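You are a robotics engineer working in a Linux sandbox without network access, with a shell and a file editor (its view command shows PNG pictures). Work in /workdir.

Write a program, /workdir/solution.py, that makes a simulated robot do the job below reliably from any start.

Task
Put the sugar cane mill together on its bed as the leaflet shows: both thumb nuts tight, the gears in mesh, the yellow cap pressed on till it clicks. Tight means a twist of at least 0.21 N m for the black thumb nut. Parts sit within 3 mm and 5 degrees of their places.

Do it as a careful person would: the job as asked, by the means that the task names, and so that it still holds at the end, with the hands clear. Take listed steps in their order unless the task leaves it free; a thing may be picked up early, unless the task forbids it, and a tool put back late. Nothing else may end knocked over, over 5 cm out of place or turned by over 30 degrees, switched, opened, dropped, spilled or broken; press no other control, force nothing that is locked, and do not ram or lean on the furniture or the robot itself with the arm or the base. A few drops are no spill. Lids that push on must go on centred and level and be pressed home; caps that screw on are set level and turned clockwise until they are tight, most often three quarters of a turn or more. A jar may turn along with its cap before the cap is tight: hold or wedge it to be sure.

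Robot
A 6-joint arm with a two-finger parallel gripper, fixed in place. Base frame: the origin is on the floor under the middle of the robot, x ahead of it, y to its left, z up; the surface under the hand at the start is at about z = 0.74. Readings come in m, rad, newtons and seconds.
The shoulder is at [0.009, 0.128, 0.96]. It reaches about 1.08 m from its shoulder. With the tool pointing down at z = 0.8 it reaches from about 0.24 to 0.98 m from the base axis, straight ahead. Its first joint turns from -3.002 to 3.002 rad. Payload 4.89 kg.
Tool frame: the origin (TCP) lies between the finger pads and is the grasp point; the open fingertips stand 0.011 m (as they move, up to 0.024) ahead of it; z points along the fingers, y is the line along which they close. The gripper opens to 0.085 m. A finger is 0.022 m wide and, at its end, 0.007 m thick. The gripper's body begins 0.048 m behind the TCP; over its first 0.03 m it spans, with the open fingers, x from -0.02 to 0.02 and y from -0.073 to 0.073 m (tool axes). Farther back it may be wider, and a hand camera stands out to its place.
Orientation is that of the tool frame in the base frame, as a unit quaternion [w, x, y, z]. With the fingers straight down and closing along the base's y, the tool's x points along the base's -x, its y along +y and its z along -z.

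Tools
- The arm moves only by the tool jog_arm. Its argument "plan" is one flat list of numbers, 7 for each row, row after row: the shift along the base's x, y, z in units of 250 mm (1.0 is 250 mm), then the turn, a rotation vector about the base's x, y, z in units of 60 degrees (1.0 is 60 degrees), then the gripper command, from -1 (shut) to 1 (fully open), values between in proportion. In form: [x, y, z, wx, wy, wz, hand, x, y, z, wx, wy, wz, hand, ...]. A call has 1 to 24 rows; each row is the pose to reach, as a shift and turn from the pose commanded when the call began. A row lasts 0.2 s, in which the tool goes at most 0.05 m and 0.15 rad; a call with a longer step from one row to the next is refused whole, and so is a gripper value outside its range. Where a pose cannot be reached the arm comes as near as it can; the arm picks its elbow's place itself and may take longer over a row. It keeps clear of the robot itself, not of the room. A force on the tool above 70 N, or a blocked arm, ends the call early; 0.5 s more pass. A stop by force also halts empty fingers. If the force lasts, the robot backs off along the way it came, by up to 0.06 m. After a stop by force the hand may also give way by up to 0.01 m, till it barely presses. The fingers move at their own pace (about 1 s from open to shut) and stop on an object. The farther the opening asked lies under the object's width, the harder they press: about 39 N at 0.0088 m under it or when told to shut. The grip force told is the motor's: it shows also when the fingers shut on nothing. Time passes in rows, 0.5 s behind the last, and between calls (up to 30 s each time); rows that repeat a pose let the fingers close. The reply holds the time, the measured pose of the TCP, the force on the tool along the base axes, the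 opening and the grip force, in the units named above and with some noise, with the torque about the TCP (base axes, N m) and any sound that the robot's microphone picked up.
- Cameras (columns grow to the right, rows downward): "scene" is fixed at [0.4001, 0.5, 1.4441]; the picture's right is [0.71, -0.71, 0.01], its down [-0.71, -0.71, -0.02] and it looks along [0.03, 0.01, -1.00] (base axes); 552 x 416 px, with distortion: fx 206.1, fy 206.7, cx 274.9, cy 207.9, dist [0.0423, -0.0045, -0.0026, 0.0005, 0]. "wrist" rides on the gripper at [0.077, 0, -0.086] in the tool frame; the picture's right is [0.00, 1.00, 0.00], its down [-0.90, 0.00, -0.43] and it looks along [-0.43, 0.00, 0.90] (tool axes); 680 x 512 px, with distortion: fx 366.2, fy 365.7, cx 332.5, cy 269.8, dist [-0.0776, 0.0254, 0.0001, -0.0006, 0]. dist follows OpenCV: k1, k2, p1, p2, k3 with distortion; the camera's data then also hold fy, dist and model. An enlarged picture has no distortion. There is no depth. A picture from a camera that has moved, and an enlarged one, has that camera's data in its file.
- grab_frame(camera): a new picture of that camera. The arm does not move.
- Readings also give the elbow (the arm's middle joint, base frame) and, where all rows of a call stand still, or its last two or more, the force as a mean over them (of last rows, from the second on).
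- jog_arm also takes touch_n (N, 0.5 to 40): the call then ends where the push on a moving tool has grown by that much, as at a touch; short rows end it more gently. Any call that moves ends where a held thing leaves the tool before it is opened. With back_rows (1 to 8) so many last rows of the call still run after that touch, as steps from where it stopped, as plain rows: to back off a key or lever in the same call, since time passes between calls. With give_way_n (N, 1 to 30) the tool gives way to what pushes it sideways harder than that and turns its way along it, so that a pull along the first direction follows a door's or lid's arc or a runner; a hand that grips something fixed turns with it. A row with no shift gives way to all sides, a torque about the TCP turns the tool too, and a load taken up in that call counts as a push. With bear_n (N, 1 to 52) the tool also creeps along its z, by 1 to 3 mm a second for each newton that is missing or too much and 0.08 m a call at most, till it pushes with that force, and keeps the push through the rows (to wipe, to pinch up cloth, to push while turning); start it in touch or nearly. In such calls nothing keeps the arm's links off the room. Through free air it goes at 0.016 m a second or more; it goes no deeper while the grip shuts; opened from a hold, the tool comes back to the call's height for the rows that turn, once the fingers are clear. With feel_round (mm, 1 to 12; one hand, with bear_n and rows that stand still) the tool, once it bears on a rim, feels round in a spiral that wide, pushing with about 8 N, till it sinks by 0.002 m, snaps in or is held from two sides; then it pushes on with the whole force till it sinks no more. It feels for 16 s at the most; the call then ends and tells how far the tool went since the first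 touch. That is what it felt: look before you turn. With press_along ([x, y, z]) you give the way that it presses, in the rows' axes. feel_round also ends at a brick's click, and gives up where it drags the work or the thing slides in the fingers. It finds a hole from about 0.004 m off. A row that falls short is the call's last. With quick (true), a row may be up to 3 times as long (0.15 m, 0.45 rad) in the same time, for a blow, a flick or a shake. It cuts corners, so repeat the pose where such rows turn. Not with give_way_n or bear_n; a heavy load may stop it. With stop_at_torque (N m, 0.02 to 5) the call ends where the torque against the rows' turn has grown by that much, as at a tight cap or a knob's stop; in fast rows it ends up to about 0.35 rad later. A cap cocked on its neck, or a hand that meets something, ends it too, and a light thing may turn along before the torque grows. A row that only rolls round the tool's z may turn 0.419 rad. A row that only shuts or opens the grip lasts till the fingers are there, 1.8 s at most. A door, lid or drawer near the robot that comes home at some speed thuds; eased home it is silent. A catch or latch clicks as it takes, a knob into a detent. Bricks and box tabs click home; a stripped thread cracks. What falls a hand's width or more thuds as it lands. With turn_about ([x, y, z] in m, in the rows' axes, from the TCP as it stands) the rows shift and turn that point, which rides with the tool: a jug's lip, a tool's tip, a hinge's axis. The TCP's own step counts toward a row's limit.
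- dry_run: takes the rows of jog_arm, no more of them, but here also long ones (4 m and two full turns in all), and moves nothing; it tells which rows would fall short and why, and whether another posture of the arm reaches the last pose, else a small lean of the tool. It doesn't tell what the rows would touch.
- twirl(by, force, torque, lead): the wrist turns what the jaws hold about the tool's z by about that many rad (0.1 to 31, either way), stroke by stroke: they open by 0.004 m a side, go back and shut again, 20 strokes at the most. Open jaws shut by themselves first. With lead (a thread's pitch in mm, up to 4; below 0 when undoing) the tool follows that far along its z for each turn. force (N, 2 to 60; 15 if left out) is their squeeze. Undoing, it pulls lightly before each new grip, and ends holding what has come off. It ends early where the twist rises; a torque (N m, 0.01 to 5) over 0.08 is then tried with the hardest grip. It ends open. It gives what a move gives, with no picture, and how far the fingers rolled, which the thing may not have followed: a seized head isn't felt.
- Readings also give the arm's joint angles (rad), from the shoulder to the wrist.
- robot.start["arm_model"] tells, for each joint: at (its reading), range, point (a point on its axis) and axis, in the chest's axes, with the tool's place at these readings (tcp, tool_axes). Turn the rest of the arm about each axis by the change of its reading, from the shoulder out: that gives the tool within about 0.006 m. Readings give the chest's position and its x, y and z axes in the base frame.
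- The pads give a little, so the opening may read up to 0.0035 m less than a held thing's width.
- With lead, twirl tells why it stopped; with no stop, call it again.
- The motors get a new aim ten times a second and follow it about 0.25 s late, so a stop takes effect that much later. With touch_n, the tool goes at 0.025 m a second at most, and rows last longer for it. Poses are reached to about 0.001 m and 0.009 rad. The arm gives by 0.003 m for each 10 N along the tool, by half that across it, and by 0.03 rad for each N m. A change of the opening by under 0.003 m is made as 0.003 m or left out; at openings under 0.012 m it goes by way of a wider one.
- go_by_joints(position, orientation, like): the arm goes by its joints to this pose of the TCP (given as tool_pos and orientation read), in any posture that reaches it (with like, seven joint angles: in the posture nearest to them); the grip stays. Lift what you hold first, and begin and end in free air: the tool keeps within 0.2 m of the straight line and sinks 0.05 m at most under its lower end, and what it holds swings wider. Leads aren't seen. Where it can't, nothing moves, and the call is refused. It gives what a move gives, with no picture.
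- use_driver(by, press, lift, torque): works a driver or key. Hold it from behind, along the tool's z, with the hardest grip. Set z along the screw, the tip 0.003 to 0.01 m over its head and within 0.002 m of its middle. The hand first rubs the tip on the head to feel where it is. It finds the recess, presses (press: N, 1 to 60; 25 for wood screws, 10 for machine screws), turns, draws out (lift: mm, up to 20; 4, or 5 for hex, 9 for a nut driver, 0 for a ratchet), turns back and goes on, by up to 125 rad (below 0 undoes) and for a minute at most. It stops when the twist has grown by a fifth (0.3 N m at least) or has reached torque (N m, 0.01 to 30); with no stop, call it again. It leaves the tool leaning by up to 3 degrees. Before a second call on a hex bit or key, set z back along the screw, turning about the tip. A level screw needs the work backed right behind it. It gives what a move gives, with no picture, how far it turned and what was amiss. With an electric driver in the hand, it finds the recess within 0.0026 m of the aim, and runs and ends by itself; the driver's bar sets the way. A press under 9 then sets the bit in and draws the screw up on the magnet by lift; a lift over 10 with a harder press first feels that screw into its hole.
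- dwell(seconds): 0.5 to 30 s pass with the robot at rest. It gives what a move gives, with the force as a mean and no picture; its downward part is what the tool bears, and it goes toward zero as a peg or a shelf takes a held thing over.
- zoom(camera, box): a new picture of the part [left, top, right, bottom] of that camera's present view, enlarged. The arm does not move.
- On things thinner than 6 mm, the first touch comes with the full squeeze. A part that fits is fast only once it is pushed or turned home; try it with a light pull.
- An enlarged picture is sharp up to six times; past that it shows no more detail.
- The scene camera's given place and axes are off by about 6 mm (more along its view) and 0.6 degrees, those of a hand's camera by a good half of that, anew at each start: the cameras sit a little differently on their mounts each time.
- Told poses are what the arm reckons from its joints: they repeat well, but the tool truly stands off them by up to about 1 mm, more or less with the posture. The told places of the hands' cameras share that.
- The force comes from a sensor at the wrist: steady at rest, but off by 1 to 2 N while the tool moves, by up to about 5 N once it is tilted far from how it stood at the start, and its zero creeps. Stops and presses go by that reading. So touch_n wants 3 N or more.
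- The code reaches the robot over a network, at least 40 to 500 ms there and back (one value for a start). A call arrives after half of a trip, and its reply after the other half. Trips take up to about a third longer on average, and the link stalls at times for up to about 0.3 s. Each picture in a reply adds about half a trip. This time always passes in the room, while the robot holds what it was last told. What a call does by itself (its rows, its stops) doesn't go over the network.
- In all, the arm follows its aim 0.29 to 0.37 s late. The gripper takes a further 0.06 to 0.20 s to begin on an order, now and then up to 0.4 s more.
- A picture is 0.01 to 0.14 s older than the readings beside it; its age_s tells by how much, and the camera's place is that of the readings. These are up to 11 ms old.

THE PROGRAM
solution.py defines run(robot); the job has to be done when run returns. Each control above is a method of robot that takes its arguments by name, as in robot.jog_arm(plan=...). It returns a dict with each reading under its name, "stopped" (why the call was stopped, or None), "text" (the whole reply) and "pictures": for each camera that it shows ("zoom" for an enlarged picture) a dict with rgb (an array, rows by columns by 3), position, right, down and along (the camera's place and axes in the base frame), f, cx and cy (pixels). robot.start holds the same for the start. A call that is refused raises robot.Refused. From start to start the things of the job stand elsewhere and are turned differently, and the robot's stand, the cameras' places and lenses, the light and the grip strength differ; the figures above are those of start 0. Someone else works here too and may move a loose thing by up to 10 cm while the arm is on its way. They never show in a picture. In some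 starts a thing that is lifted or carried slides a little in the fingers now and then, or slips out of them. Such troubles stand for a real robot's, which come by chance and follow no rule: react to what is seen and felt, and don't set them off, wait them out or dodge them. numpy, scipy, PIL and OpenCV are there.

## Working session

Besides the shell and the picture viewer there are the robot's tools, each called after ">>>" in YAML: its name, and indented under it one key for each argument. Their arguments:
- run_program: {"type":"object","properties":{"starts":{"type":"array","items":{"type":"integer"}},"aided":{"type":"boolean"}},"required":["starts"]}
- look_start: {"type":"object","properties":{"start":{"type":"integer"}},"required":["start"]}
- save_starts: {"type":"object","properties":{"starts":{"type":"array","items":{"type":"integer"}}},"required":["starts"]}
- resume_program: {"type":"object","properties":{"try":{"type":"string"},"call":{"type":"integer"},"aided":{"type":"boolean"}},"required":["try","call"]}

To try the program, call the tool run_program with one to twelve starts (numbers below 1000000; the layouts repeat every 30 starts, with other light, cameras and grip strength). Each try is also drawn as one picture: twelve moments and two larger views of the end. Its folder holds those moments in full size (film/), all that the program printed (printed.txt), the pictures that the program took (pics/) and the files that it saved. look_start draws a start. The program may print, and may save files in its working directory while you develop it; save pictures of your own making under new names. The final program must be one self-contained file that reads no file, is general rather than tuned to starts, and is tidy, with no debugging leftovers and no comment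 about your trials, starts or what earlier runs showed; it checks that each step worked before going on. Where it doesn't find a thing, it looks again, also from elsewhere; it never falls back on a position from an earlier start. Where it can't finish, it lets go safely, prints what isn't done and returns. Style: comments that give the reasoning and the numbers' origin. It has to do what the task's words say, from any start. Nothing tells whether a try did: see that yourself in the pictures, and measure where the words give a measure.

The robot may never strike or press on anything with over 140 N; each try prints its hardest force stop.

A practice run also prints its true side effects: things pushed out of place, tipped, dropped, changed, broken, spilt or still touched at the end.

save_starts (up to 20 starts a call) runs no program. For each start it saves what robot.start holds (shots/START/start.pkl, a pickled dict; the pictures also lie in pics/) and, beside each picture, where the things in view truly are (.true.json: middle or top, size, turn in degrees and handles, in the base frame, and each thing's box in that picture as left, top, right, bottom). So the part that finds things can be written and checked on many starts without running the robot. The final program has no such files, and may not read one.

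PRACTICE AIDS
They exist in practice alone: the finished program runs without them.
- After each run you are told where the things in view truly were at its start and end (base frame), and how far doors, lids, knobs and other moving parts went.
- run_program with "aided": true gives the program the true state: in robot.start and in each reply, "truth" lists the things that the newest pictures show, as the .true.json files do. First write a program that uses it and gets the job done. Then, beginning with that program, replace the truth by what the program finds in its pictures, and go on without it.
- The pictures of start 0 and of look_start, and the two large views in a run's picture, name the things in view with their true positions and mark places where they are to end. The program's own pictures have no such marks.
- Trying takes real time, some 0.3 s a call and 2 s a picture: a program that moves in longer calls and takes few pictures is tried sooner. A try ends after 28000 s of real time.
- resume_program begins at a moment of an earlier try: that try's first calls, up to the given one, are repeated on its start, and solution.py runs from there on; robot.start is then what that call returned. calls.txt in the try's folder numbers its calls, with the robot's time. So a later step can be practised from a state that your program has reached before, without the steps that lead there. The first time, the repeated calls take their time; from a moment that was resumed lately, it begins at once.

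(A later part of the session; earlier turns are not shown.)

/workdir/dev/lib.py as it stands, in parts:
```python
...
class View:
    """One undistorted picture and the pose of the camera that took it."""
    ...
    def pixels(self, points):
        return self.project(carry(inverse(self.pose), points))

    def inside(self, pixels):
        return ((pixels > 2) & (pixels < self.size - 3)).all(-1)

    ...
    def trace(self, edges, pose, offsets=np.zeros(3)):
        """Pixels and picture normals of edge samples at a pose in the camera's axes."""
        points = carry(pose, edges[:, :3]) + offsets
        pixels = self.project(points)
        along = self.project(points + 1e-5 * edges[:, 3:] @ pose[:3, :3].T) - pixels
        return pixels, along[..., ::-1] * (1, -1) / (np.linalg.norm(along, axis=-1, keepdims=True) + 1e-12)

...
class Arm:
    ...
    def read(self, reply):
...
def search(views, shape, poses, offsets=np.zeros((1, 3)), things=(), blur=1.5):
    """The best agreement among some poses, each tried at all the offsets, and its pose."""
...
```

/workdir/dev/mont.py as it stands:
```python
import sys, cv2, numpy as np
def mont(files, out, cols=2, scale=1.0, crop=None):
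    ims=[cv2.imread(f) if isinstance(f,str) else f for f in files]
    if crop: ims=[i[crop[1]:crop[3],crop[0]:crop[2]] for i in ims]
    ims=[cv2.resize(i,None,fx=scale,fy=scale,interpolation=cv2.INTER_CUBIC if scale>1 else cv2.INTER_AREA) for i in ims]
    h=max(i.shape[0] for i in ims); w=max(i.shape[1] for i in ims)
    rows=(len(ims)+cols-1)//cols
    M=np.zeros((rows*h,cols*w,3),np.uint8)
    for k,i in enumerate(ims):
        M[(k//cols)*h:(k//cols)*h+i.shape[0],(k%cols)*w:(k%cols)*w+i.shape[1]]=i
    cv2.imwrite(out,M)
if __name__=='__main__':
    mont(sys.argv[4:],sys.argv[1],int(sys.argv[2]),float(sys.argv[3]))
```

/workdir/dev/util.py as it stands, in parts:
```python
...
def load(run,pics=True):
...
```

>>> run_program:
  starts: [0,4,10,17]
  aided: true

```text
start 0: the program ran to its end; ended at 1410 s after 492 calls; force stops 0; side effects: none; picture: runs/015_start0/film.png
truly, at the start (base frame, m): brass bush middle [0.341, 0.673, 0.75], turned 21.0 degrees; pale side roller middle [0.488, 0.643, 0.782], turned 35.0 degrees; red gear middle [0.466, 0.519, 0.751], turned -144.0 degrees; brass bush middle [0.538, 0.441, 0.75], turned 117.0 degrees; dark king roller middle [0.456, 0.895, 0.806], turned -68.0 degrees; red gear middle [0.687, 0.248, 0.751], turned -100.0 degrees; brass bush middle [0.239, 0.636, 0.75], turned 106.0 degrees; pale side roller middle [0.569, 0.752, 0.794], turned -122.0 degrees; red gear middle [0.755, 0.346, 0.751], turned 51.0 degrees; juice strainer middle [0.242, 0.765, 0.75], turned -60.0 degrees; spacer pillar middle [0.381, 0.453, 0.775], turned -130.0 degrees; spacer pillar middle [0.332, 0.533, 0.775], turned -107.0 degrees; green top plate middle [0.889, 0.359, 0.745], turned -136.0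 degrees; mill crank middle [0.701, 0.581, 0.769], turned 36.0 degrees; black thumb nut middle [0.778, 0.504, 0.747], turned 33.0 degrees; black thumb nut middle [0.965, 0.348, 0.747], turned -52.0 degrees
truly, at the end (base frame, m): pale side roller middle [0.58, 0.58, 0.82], turned 150.0 degrees; red gear middle [0.615, 0.544, 0.865], turned -135.0 degrees; dark king roller middle [0.615, 0.545, 0.832], turned 135.0 degrees; red gear middle [0.65, 0.51, 0.865], turned -120.0 degrees; pale side roller middle [0.651, 0.51, 0.82], turned -120.0 degrees; red gear middle [0.58, 0.58, 0.865], turned 60.0 degrees; juice strainer middle [0.578, 0.508, 0.772], turned -90.0 degrees; spacer pillar middle [0.541, 0.619, 0.809], turned -90.0 degrees; green top plate middle [0.615, 0.545, 0.849], turned 135.0 degrees; mill crank middle [0.653, 0.506, 0.905], turned -45.0 degrees; black thumb nut middle [0.541, 0.619, 0.861], turned 7.0 degrees; black thumb nut middle [0.689, 0.47, 0.861], turned 48.0 degrees; yellow crank cap middle [0.615, 0.545, 0.897], turned -90.0 degrees; mill leaflet middle [0.822, 0.768, 0.873], turned -43.0 degrees
thumb nut: a move ended early: stopped in row 15: the held thing left the tool; the commanded pose is now the measured one
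crank: a move ended early: stopped in row 12: the held thing left the tool; the commanded pose is now the measured one
The mill is together: nuts tight, cap clicked on.
time 1409.8 calls 492

start 4: the program ran to its end; ended at 1495 s after 748 calls; force stops 0; side effects: none; picture: runs/015_start4/film.png
truly, at the start (base frame, m): brass bush middle [0.057, 0.799, 0.75], turned 130.0 degrees; pale side roller middle [0.117, 0.927, 0.794], turned -157.0 degrees; red gear middle [0.547, 0.478, 0.751], turned 107.0 degrees; brass bush middle [0.117, 0.738, 0.75], turned 134.0 degrees; dark king roller middle [0.143, 0.845, 0.763], turned -70.0 degrees; red gear middle [0.692, 0.625, 0.751], turned 113.0 degrees; brass bush middle [0.18, 0.657, 0.75], turned -88.0 degrees; pale side roller middle [0.279, 0.612, 0.794], turned -21.0 degrees; red gear middle [0.653, 0.328, 0.751], turned 129.0 degrees; juice strainer middle [0.131, 0.793, 0.75], turned -101.0 degrees; spacer pillar middle [0.565, 0.789, 0.775], turned 102.0 degrees; spacer pillar middle [0.405, 0.925, 0.775], turned -101.0 degrees; green top plate middle [0.842, 0.482, 0.745], turned 128.0 degrees; mill crank middle [0.495, 0.711, 0.769], turned 59.0 degrees; black thumb nut middle [0.45, 0.531, 0.747], turned -12.0 degrees; black thumb nut middle [0.687, 0.528, 0.747], turned -151.0 degrees
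truly, at the end (base frame, m): pale side roller middle [0.438, 0.722, 0.82], turned -120.0 degrees; spacer pillar middle [0.4, 0.761, 0.809], turned 89.0 degrees; spacer pillar middle [0.204, 0.785, 0.751], turned -108.0 degrees; green top plate middle [0.842, 0.482, 0.745], turned 128.0 degrees; mill crank middle [0.813, 0.268, 0.769], turned 30.0 degrees; yellow crank cap middle [0.355, 0.55, 0.748], turned -25.0 degrees; roller rack middle [0.266, 0.91, 0.749], turned -53.0 degrees
pillar: a move ended early: stopped in row 8: the held thing left the tool; the commanded pose is now the measured one
pillar: none was found
pillar: none was found
pillar: none was found
pillar: none was found
pillar: none was found
pillar: none was found
pillar: none was found
pillar: none was found
pillar: none was found
pillar: none was found
Giving up. pillar: no success in 10 goes
Not fitted: pillar, top plate, thumb nut, thumb nut, gear, gear, gear, crank, cap
time 1495.1 calls 748

start 10: the program ran to its end; ended at 1225 s after 448 calls; force stops 0; side effects: none; picture: runs/015_start10/film.png
truly, at the start (base frame, m): brass bush middle [0.156, 0.733, 0.75], turned -87.0 degrees; pale side roller middle [0.266, 0.681, 0.763], turned -52.0 degrees; red gear middle [0.409, 0.388, 0.751], turned 71.0 degrees; brass bush middle [0.252, 0.557, 0.75], turned 124.0 degrees; dark king roller middle [0.527, 0.699, 0.806], turned 96.0 degrees; red gear middle [0.794, 0.16, 0.751], turned 139.0 degrees; brass bush middle [0.336, 0.632, 0.75], turned -121.0 degrees; pale side roller middle [0.44, 0.92, 0.794], turned 9.0 degrees; red gear middle [0.517, 0.339, 0.751], turned -27.0 degrees; juice strainer middle [0.475, 0.808, 0.75], turned 66.0 degrees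; spacer pillar middle [0.451, 0.491, 0.775], turned 127.0 degrees; spacer pillar middle [0.308, 0.435, 0.775], turned -18.0 degrees; green top plate middle [0.941, 0.405, 0.745], turned -36.0 degrees; mill crank middle [0.593, 0.595, 0.769], turned 18.0 degrees; black thumb nut middle [0.577, 0.254, 0.747], turned -156.0 degrees; black thumb nut middle [0.661, 0.289, 0.747], turned 148.0 degrees
truly, at the end (base frame, m): pale side roller middle [0.51, 0.58, 0.82], turned -120.0 degrees; red gear middle [0.51, 0.58, 0.865], turned 60.0 degrees; dark king roller middle [0.545, 0.544, 0.832], turned 45.0 degrees; red gear middle [0.58, 0.508, 0.865], turned 150.0 degrees; pale side roller middle [0.58, 0.509, 0.82], turned -120.0 degrees; red gear middle [0.545, 0.545, 0.865], turned -45.0 degrees; juice strainer middle [0.508, 0.507, 0.772], turned 51.0 degrees; spacer pillar middle [0.47, 0.618, 0.809], turned 155.0 degrees; spacer pillar middle [0.619, 0.47, 0.809], turned -63.0 degrees; green top plate middle [0.545, 0.545, 0.849], turned -45.0 degrees; mill crank middle [0.583, 0.506, 0.905], turned -45.0 degrees; black thumb nut middle [0.47, 0.619, 0.861], turned -155.0 degrees; black thumb nut middle [0.619, 0.47, 0.861], turned 118.0 degrees; yellow crank cap middle [0.545, 0.544, 0.897], turned 73.0 degrees; mill leaflet middle [0.71, 0.8, 0.873], turned -44.0 degrees; roller rack middle [0.339, 0.769, 0.749], turned -51.0 degrees
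The mill is together: nuts tight, cap clicked on.
time 1225.5 calls 448

start 17: the program ran to its end; ended at 1310 s after 446 calls; force stops 0; side effects: none; picture: runs/015_start17/film.png
truly, at the start (base frame, m): brass bush middle [0.253, 0.608, 0.75], turned 140.0 degrees; pale side roller middle [0.289, 0.892, 0.794], turned -42.0 degrees; red gear middle [0.562, 0.637, 0.751], turned -124.0 degrees; brass bush middle [0.042, 0.869, 0.75], turned 14.0 degrees; dark king roller middle [0.173, 0.582, 0.806], turned 38.0 degrees; red gear middle [0.766, 0.411, 0.751], turned 90.0 degrees; brass bush middle [0.05, 0.941, 0.75], turned -129.0 degrees; pale side roller middle [0.119, 0.712, 0.794], turned 110.0 degrees; red gear middle [0.614, 0.283, 0.751], turned -89.0 degrees; juice strainer middle [0.355, 0.802, 0.75], turned -78.0 degrees; spacer pillar middle [0.297, 0.64, 0.775], turned 25.0 degrees; spacer pillar middle [0.353, 0.501, 0.775], turned 106.0 degrees; green top plate middle [0.68, 0.375, 0.745], turned -43.0 degrees; mill crank middle [0.24, 0.486, 0.769], turned -21.0 degrees; black thumb nut middle [0.46, 0.282, 0.747], turned -66.0 degrees; black thumb nut middle [0.722, 0.52, 0.747], turned 124.0 degrees
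truly, at the end (base frame, m): pale side roller middle [0.474, 0.544, 0.82], turned 150.0 degrees; red gear middle [0.438, 0.58, 0.865], turned -135.0 degrees; dark king roller middle [0.438, 0.58, 0.832], turned 45.0 degrees; red gear middle [0.474, 0.545, 0.865], turned 150.0 degrees; pale side roller middle [0.404, 0.615, 0.82], turned -30.0 degrees; red gear middle [0.403, 0.615, 0.865], turned -30.0 degrees; juice strainer middle [0.401, 0.543, 0.772], turned -76.0 degrees; spacer pillar middle [0.364, 0.655, 0.809], turned 40.0 degrees; spacer pillar middle [0.513, 0.505, 0.809], turned 61.0 degrees; green top plate middle [0.438, 0.58, 0.849], turned 135.0 degrees; mill crank middle [0.476, 0.542, 0.905], turned -45.0 degrees; black thumb nut middle [0.513, 0.506, 0.861], turned -80.0 degrees; black thumb nut middle [0.364, 0.654, 0.861], turned 127.0 degrees; yellow crank cap middle [0.438, 0.58, 0.897], turned 91.0 degrees; mill leaflet middle [0.673, 0.762, 0.873], turned -46.0 degrees; roller rack middle [0.233, 0.827, 0.749], turned -45.0 degrees
strainer: the strainer is no longer where it was
strainer: it is no longer where it was
crank: a move ended early: stopped in row 6: the held thing left the tool; the commanded pose is now the measured one
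The mill is together: nuts tight, cap clicked on.
time 1309.7 calls 446
```

```bash
cd /workdir; grep -n -B8 -A22 "left the tool" runs/015_start4/trace.txt | cut -c1-170 | head -60; cd dev; (OMP_NUM_THREADS=1 timeout 1500 python3 -u replay.py 015_start0 > /tmp/r0.txt 2>&1 &) 
```

```text
192-[ 292    626] go_at pillar 
193-[ 292    626] inspect <pillar [-261. -131.    1.] tilt 0> 
194-[ 295    631]       confirm rack 0.9 [ 0.6 -0.  -0.   0.1  0.   0. ]
195-[ 296    631]       confirm pillar 0.79 [-0.4  0.1  0.1 -0.1 -0.  -0. ]
196-[ 296    631]    check -> (True, '<pillar [-261. -131.    1.] tilt 0>')
197-[ 296    631] take <pillar at [-261. -131.    1.] worth 6.0 lean 0 w 22 open 34 slide 0 lifts True goal_up True> 
198-[ 299    636]       confirm pillar 0.78 [ 0.2  0.1  0.  -0.1 -0.  -0. ]
199-[ 302    642]    grip -> (21.8, 20.5, array([ 0.4,  0.4,  0.4,  0.1, -0. , -0.1]))
200:[ 303    644]       ** jog_arm None stopped in row 8: the held thing left the tool; the commanded pose is now the measured one
201:[ 303    644]   !! carry_over a move ended early: stopped in row 8: the held thing left the tool; the commanded pose is now the measured one
202:[ 303    644]   !! go_at a move ended early: stopped in row 8: the held thing left the tool; the commanded pose is now the measured one
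203-[ 305    648] go_at pillar 
204-[ 305    648] take_stock [-160.  -46.  122.] {'fallen': True}
205-[ 313    665] survey 
206-[ 333    700] survey 
207-[ 349    731]    take_stock -> ['pillar']
208-[ 349    731] inspect <pillar [ -8. 137.   1.] tilt 0> 
209-[ 352    740]       confirm pillar 0.78 [ 0.2  0.   0.   0.1 -0.1 -0. ]
210-[ 352    740]    check -> (True, '<pillar [ -8. 137.   1.] tilt 0>')
211-[ 352    740] make_way <pillar [ -8. 137.   1.] tilt 0> 0.0015 
212-[ 352    740] take <pillar at [ -8. 137.   1.] worth 5.8 lean 10 w 22 open 34 slide 0 lifts True goal_up True> 
213-[ 355    746]       confirm pillar 0.76 [-0.  -0.1 -0.   0.1 -0.1 -0. ]
214-[ 358    754]    grip -> (21.5, 19.5, array([ 0.3, -0.2, -0.2, -0.2, -0.1, -0.1]))
215-[ 358    754] put_down [-112. -180.  -34.] 
216-[ 361    762]       in hand [0.5, 0.45, 0.42] 0.5 [-0.   0.2 -0.1  0.   0.1 -0.1]
217-[ 363    765]    carry_over -> [-0.1  0.   4.4 -0.2  0.   0.2]
218-[ 364    767]       touch after 4.1 of 12.4 at 3.0 N
219-[ 366    771] go_at pillar 
220-[ 366    771] inspect <pillar [-112. -180.    1.] tilt 0> 
221-[ 369    776]       confirm cap 0.82 [-0.3 -0.3 -0.1  0.  -0.   0. ]
222-[ 370    776]       confirm pillar 0.8 [0.1 0.5 0.1 0.1 0.  0. ]
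223-[ 370    776]    check -> (True, '<pillar [-112. -179.    1.] tilt 0>')
224-[ 370    776] take <pillar at [-112. -179.    1.] worth 6.0 lean 0 w 22 open 34 slide 0 lifts True goal_up True> 
```

View /workdir/runs/015_start4/film.png

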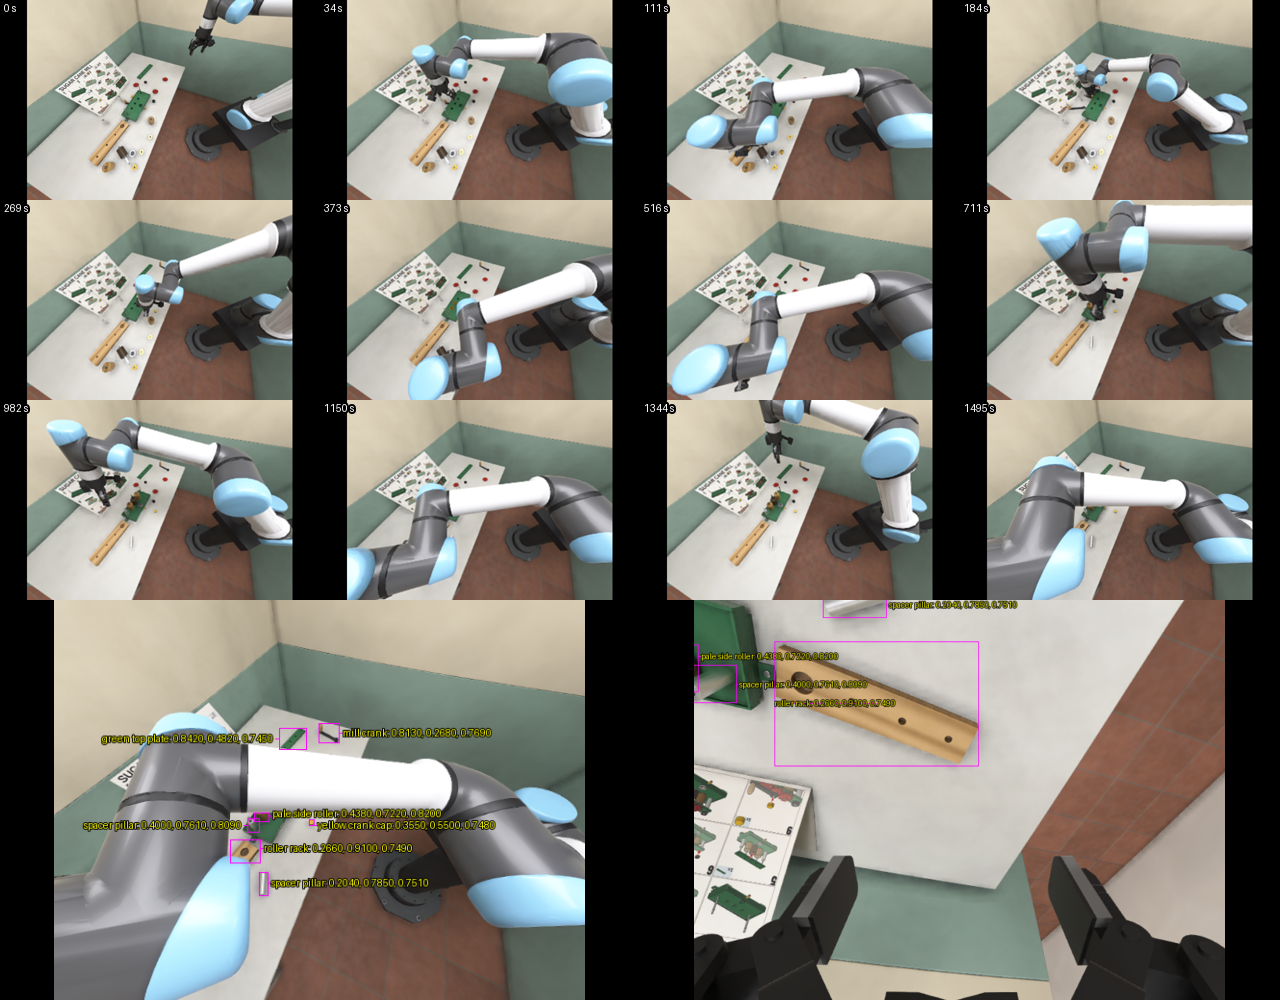

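```bash
cd /workdir/dev && cat > t_slips.py <<'EOF'
from util import *
import re
for run in sys.argv[1:]:
    L=load('/workdir/runs/'+run,False); tr=open(f'/workdir/runs/{run}/trace.txt').read().split('\n')
    for i,(n,kw,d) in enumerate(L):
        if d.get('stopped') and 'left the tool' in d['stopped']:
            j=max(k for k in range(i) if L[k][2].get('gripper_force',0)>5 and (L[k-1][2].get('gripper_force') or 0)<5 and L[k-1][0]!='zoom')
            name=[l for l in tr if ' take <' in l and int(l[1:5])<=i][-1].split('<')[1].split(' at')[0]
            p0,p1=np.array(L[j][2]['tool_pos']),np.array(d['tool_pos'])
            key={'king roller':'king','side roller':'side','thumb nut':'nut'}.get(name,name)
            seen=[(t['centre'],t['tilt']) for k in range(i,min(i+9,len(L))) for t in L[k][2].get('truth') or [] if key in t['name'] and L[k][0]=='zoom']
            best=min(seen,key=lambda s:np.linalg.norm((np.array(s[0])-p1)[:2])) if seen else None
            print(run,i,name,'dt',round(d['time']-L[j][2]['time'],1),d['stopped'][11:17],'of',len(kw.get('plan',[]))//7,'up',round((p1-p0)[2]*1e3),'along',round(np.linalg.norm((p1-p0)[:2])*1e3),d.get('heard'),'->',best and (round(np.linalg.norm((np.array(best[0])-p1)[:2])*1e3),round(np.linalg.norm((np.array(best[0])-p0)[:2])*1e3),best[0][2],best[1]))
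EOF
python3 t_slips.py 013_start16 015_start0 015_start4 015_start17; python3 - <<'EOF'
from util import *
import os
run='/workdir/runs/015_start4'
L=load(run)
ims=[]
for i,(n,kw,d) in enumerate(L):
    if n=='zoom' and 303<i<420:
        for t in d['truth']:
            if 'pillar' in t['name'] and t['tilt']>80:
                b=t['box']; x,y=(b[0]+b[2])//2,(b[1]+b[3])//2
                im=cv2.copyMakeBorder(d['pictures']['zoom']['rgb'][...,::-1],100,100,100,100,0)[int(y):int(y)+200,int(x):int(x)+200]
                ims.append(im)
mont(ims[:12],'/tmp/m.png',6,1.5)
EOF
```

```text
013_start16 448 thumb nut dt 3.4 row 8: of 24 up 135 along 25 thud -> (26, 2, 0.747, 0)
013_start16 538 gear dt 3.1 row 6: of 24 up 133 along 2 None -> (1, 1, 0.751, 0)
013_start16 581 gear dt 2.4 row 5: of 21 up 83 along 1 None -> (1, 1, 0.751, 0)
015_start0 342 thumb nut dt 4.2 row 15 of 24 up 20 along 76 None -> (16, 68, 0.747, 0)
015_start0 443 crank dt 3.3 row 12 of 21 up 113 along 253 thud -> (67, 186, 0.769, 0)
015_start4 303 pillar dt 2.5 row 8: of 13 up 121 along 132 None -> (125, 11, 0.751, 90)
015_start17 396 crank dt 2.4 row 6: of 16 up 89 along 38 None -> (24, 23, 0.769, 0)Traceback (most recent call last):
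  File "<stdin>", line 10, in <module>
KeyError: 'box'
```

View /tmp/m.png

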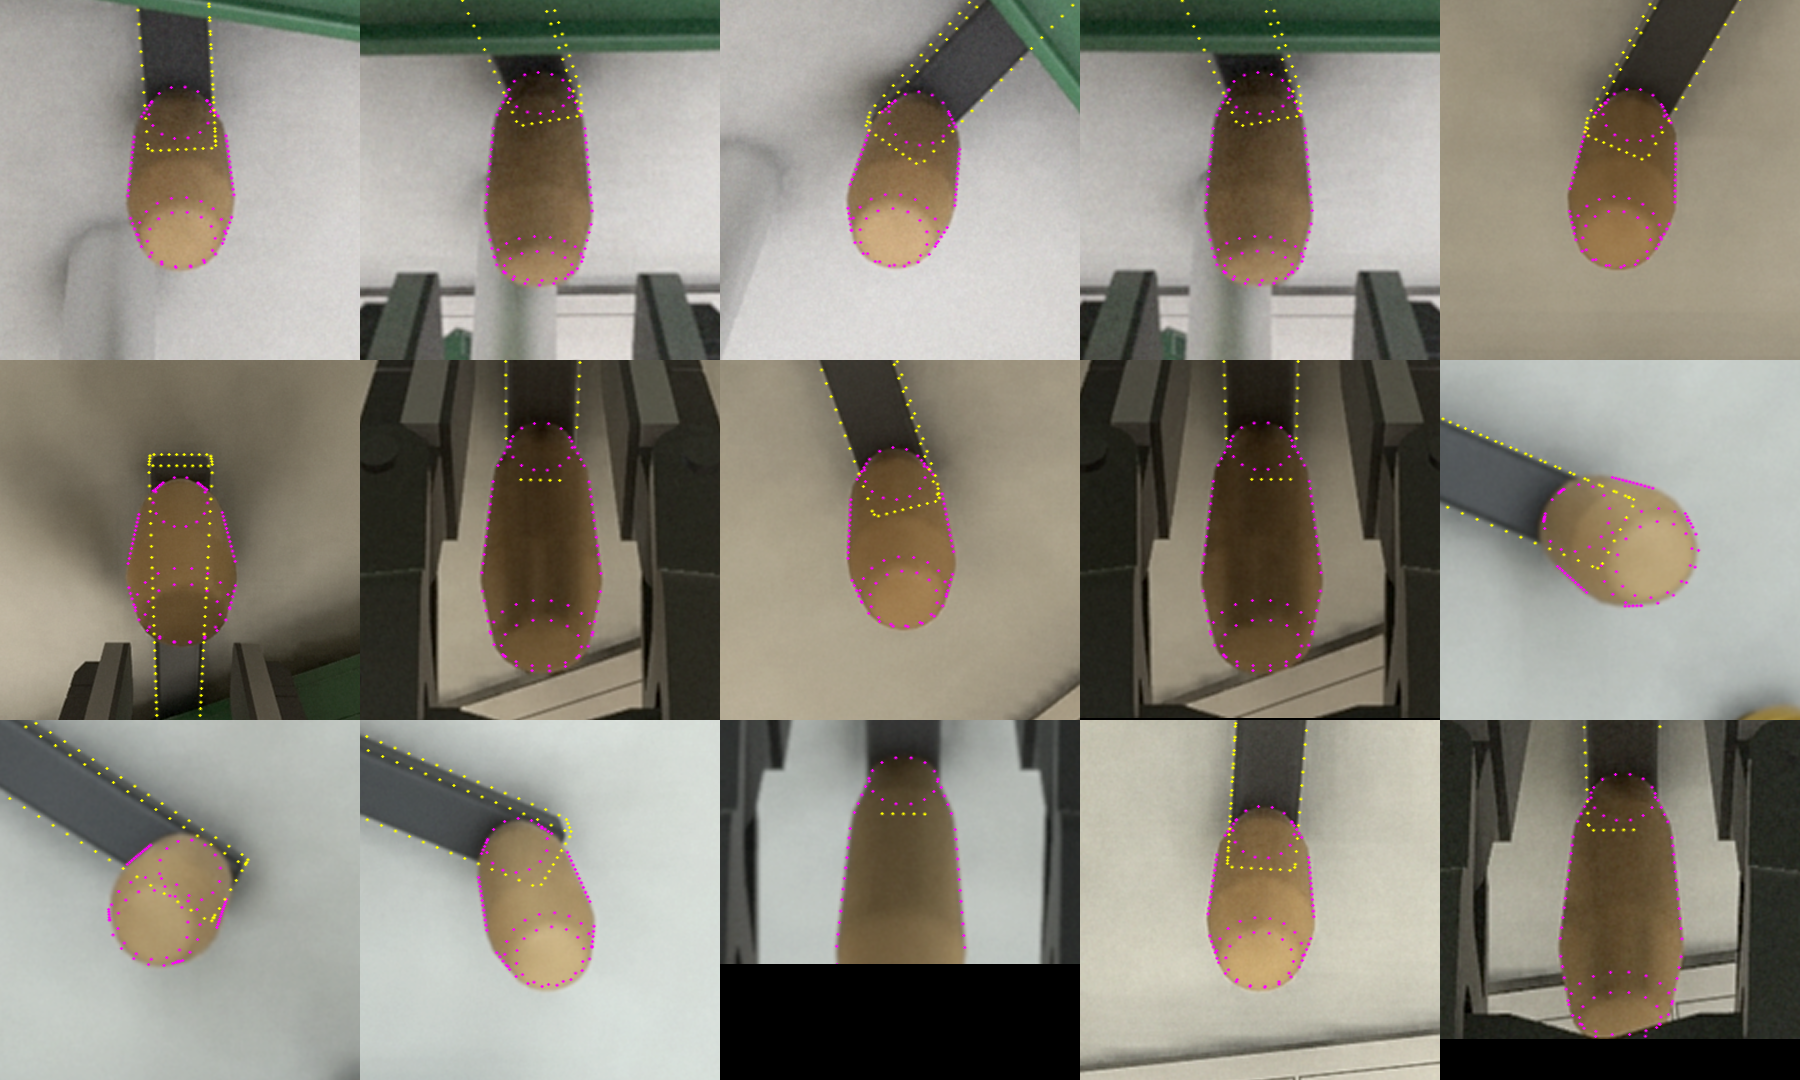

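```bash
cd /workdir/dev && python3 - <<'EOF'
from util import *
import os
run='/workdir/runs/015_start4'
L=load(run)
ims=[]
for i,(n,kw,d) in enumerate(L):
    if n=='zoom' and 303<i<470:
        for t in d['truth']:
            if 'pillar' in t['name'] and t['tilt']>80:
                v=View(d['pictures']['zoom']); x,y=v.pixels(np.array(t['centre']))
                if v.inside(np.array([x,y])): ims.append(cv2.copyMakeBorder(v.rgb[...,::-1],100,100,100,100,0)[int(y):int(y)+200,int(x):int(x)+200])
mont(ims[:12],'/tmp/m.png',6,1.3)
EOF
```

```text
(no output)
```

View /tmp/m.png

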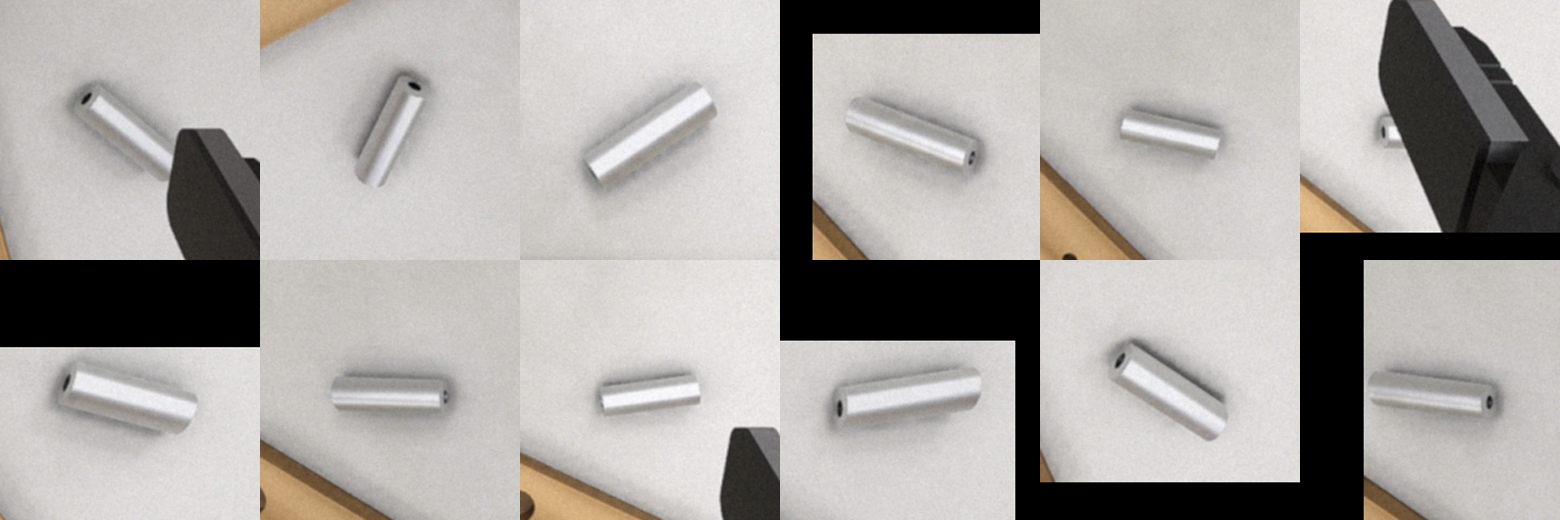

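```bash
cd /workdir && for s in 0 4 10 17; do echo == $s; grep -E "in hand" runs/015_start$s/trace.txt | python3 -c "
import sys,re
n=0
for l in sys.stdin:
    a=eval(re.search(r'hand (\[.*?\])',l).group(1)); n+=1
    if a[0]<max(a) or a[0]<0.62 or max(a[1:])>a[0]-0.02: print(l.rstrip())
print(n)"; grep -E "touch after|lower ->" runs/015_start$s/trace.txt | awk '/touch/{n++} /lower/{if(n>1||$0~/False/)print n,$0; n=0}' ; grep -E "tighten|press_home" runs/015_start$s/trace.txt; grep on_place runs/015_start$s/trace.txt | awk '{for(i=1;i<=NF;i++) if($i~/^0\.[0-9]+$/){printf "%s ",$i; break}} END{print ""}'; done
```

```text
== 0
[  51    145]       in hand [0.79, 0.75, 0.78] 0.79 [ 0.3  0.2  0.   0.1 -0.1  0.1]
[ 108    257]       in hand [0.92, 0.91, 0.89] 0.92 [-0.1 -0.2 -0.  -0.  -0.   0. ]
[ 144    329]       in hand [0.9, 0.89, 0.87] 0.9 [ 0.2 -0.1 -0.3  0.1  0.   0.1]
[ 261    578]       in hand [0.46, 0.77, 0.75] 0.77 [ 0.2 -0.   3.4  0.  -1.   0.1]
[ 302    675]       in hand [0.52, 0.65, 0.63] 0.65 [ 0.3 -0.1  3.5  0.1  0.   0. ]
[ 321    717]       in hand [0.19, 0.72, 0.7] 0.72 [ 0.3  0.1 -3.1  0.1 -1.3  0.1]
21
4 [  93    234]    lower -> (True, array([-0.1,  0.7,  0.6,  0.3,  0.1, -0.2]))
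2 [ 187    426]    lower -> (True, array([-0.3,  0.2,  0.7, -0.3,  0. ,  0. ]))
2 [ 246    550]    lower -> (True, array([ 0.4, -0.3,  1. , -0.2,  0.3,  0.1]))
[ 327    890]    tighten -> (True, 0.3)
[ 371   1151]    tighten -> (True, 3.4)
[ 487   1401]    press_home -> (True, 'snap', array([0.4, 0.6, 1.9]))
0.87 0.9 0.89 0.89 0.66 0.79 0.82 0.81 0.68 0.64 0.67 0.75 0.8 0.79 0.83 0.78 0.78 
== 4
[  69    190]       in hand [0.7, 0.68, 0.66] 0.7 [0.2 0.2 0.  0.  0.  0. ]
[ 135    321]       in hand [0.87, 0.88, 0.86] 0.88 [ 0.2  0.   0.1 -0.  -1.5 -0.1]
[ 171    386]       in hand [0.84, 0.86, 0.84] 0.86 [ 0.3 -0.1  0.4 -0.2 -1.2 -0.1]
[ 192    430]       in hand [0.44, 0.71, 0.68] 0.71 [-3.8  0.2  3.8  0.3 -2.9 -0.1]
[ 267    567]       in hand [0.61, 0.69, 0.67] 0.69 [ 1.2  0.   3.9  0.  -0.5 -0.1]
[ 361    762]       in hand [0.5, 0.45, 0.42] 0.5 [-0.   0.2 -0.1  0.   0.1 -0.1]
[ 378    792]       in hand [0.58, 0.78, 0.76] 0.78 [ 0.1 -0.   2.7 -0.1  0.  -0.1]
14
3 [ 120    298]    lower -> (True, array([ 0.6,  0.5, -0.5,  0. ,  0.2,  0.1]))
2 [ 213    469]    lower -> (True, array([ 0.1,  0.4, -0.6,  0.1, -0.1,  0.2]))
2 [ 270    575]    lower -> (True, array([-0.2,  0. ,  1.6,  0.3,  0.1, -0.3]))
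3 [ 383    812]    lower -> (True, array([ 0.3,  0.6,  0.2,  0.1, -0.4,  0.1]))
0.88 0.84 0.85 0.83 0.65 0.78 0.8 0.78 
== 10
[ 105    230]       in hand [0.9, 0.9, 0.88] 0.9 [-0.1 -0.1  0.  -0.  -0.1  0. ]
[ 320    662]       in hand [0.83, 0.81, 0.79] 0.83 [ 0.1 -0.1 -0.1 -0.1 -0.  -0.1]
21
2 [  72    177]    lower -> (True, array([ 0.2, -0.3, -0.2,  0.1,  0.2, -0.2]))
2 [ 185    384]    lower -> (True, array([ 0. ,  0.5, -0.1,  0.1,  0.1,  0.2]))
2 [ 224    460]    lower -> (True, array([-0.3,  0.2, -0.4, -0.2, -0.1,  0.1]))
3 [ 245    504]    lower -> (True, array([-1.2, -0.2,  0.6, -0.2,  0.9, -0.3]))
2 [ 305    637]    lower -> (True, array([ 0.5, -0.2, -0.8,  0. , -0.1,  0.3]))
2 [ 345    871]    lower -> (True, array([-0.2,  0.6,  7.4,  0. , -0.1, -0.1]))
[ 326    839]    tighten -> (True, 2.2)
[ 348   1044]    tighten -> (True, 0.3)
[ 443   1218]    press_home -> (True, 'snap', array([-1. , -1.1, 10.2]))
0.93 0.92 0.91 0.91 0.74 0.82 0.83 0.83 0.76 0.7 0.76 0.82 0.84 0.82 0.84 0.78 0.8 
== 17
[ 255    554]       in hand [0.73, 0.72, 0.7] 0.73 [ 0.1 -0.1 -0.2  0.1  0.1  0.2]
[ 418   1250]       in hand [0.72, 0.77, 0.74] 0.77 [ 0.4 -0.1 -2.   0.2  2.2  0.2]
19
2 [ 142    314]    lower -> (True, array([ 0. , -0. ,  0.4, -0. , -0.2,  0.1]))
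2 [ 220    478]    lower -> (True, array([-1. ,  0.3,  0.7, -0.2, -0.1,  0.3]))
3 [ 261    580]    lower -> (True, array([ 0.3, -0.3,  0.8, -0.1,  0. , -0.1]))
2 [ 282    629]    lower -> (True, array([-0.1,  0. ,  0.3,  0.2, -0.2, -0.1]))
2 [ 422   1260]    lower -> (True, array([ 0.9, -0.4,  2.7, -0.1, -0.7, -0.2]))
[ 303    835]    tighten -> (True, 3.8)
[ 324   1036]    tighten -> (True, 2.9)
[ 441   1301]    press_home -> (True, 'snap', array([-0.6, -0.5, 12.9]))
0.89 0.92 0.91 0.9 0.73 0.79 0.82 0.84 0.7 0.68 0.79 0.79 0.81 0.83 0.82 0.69 0.8 
```

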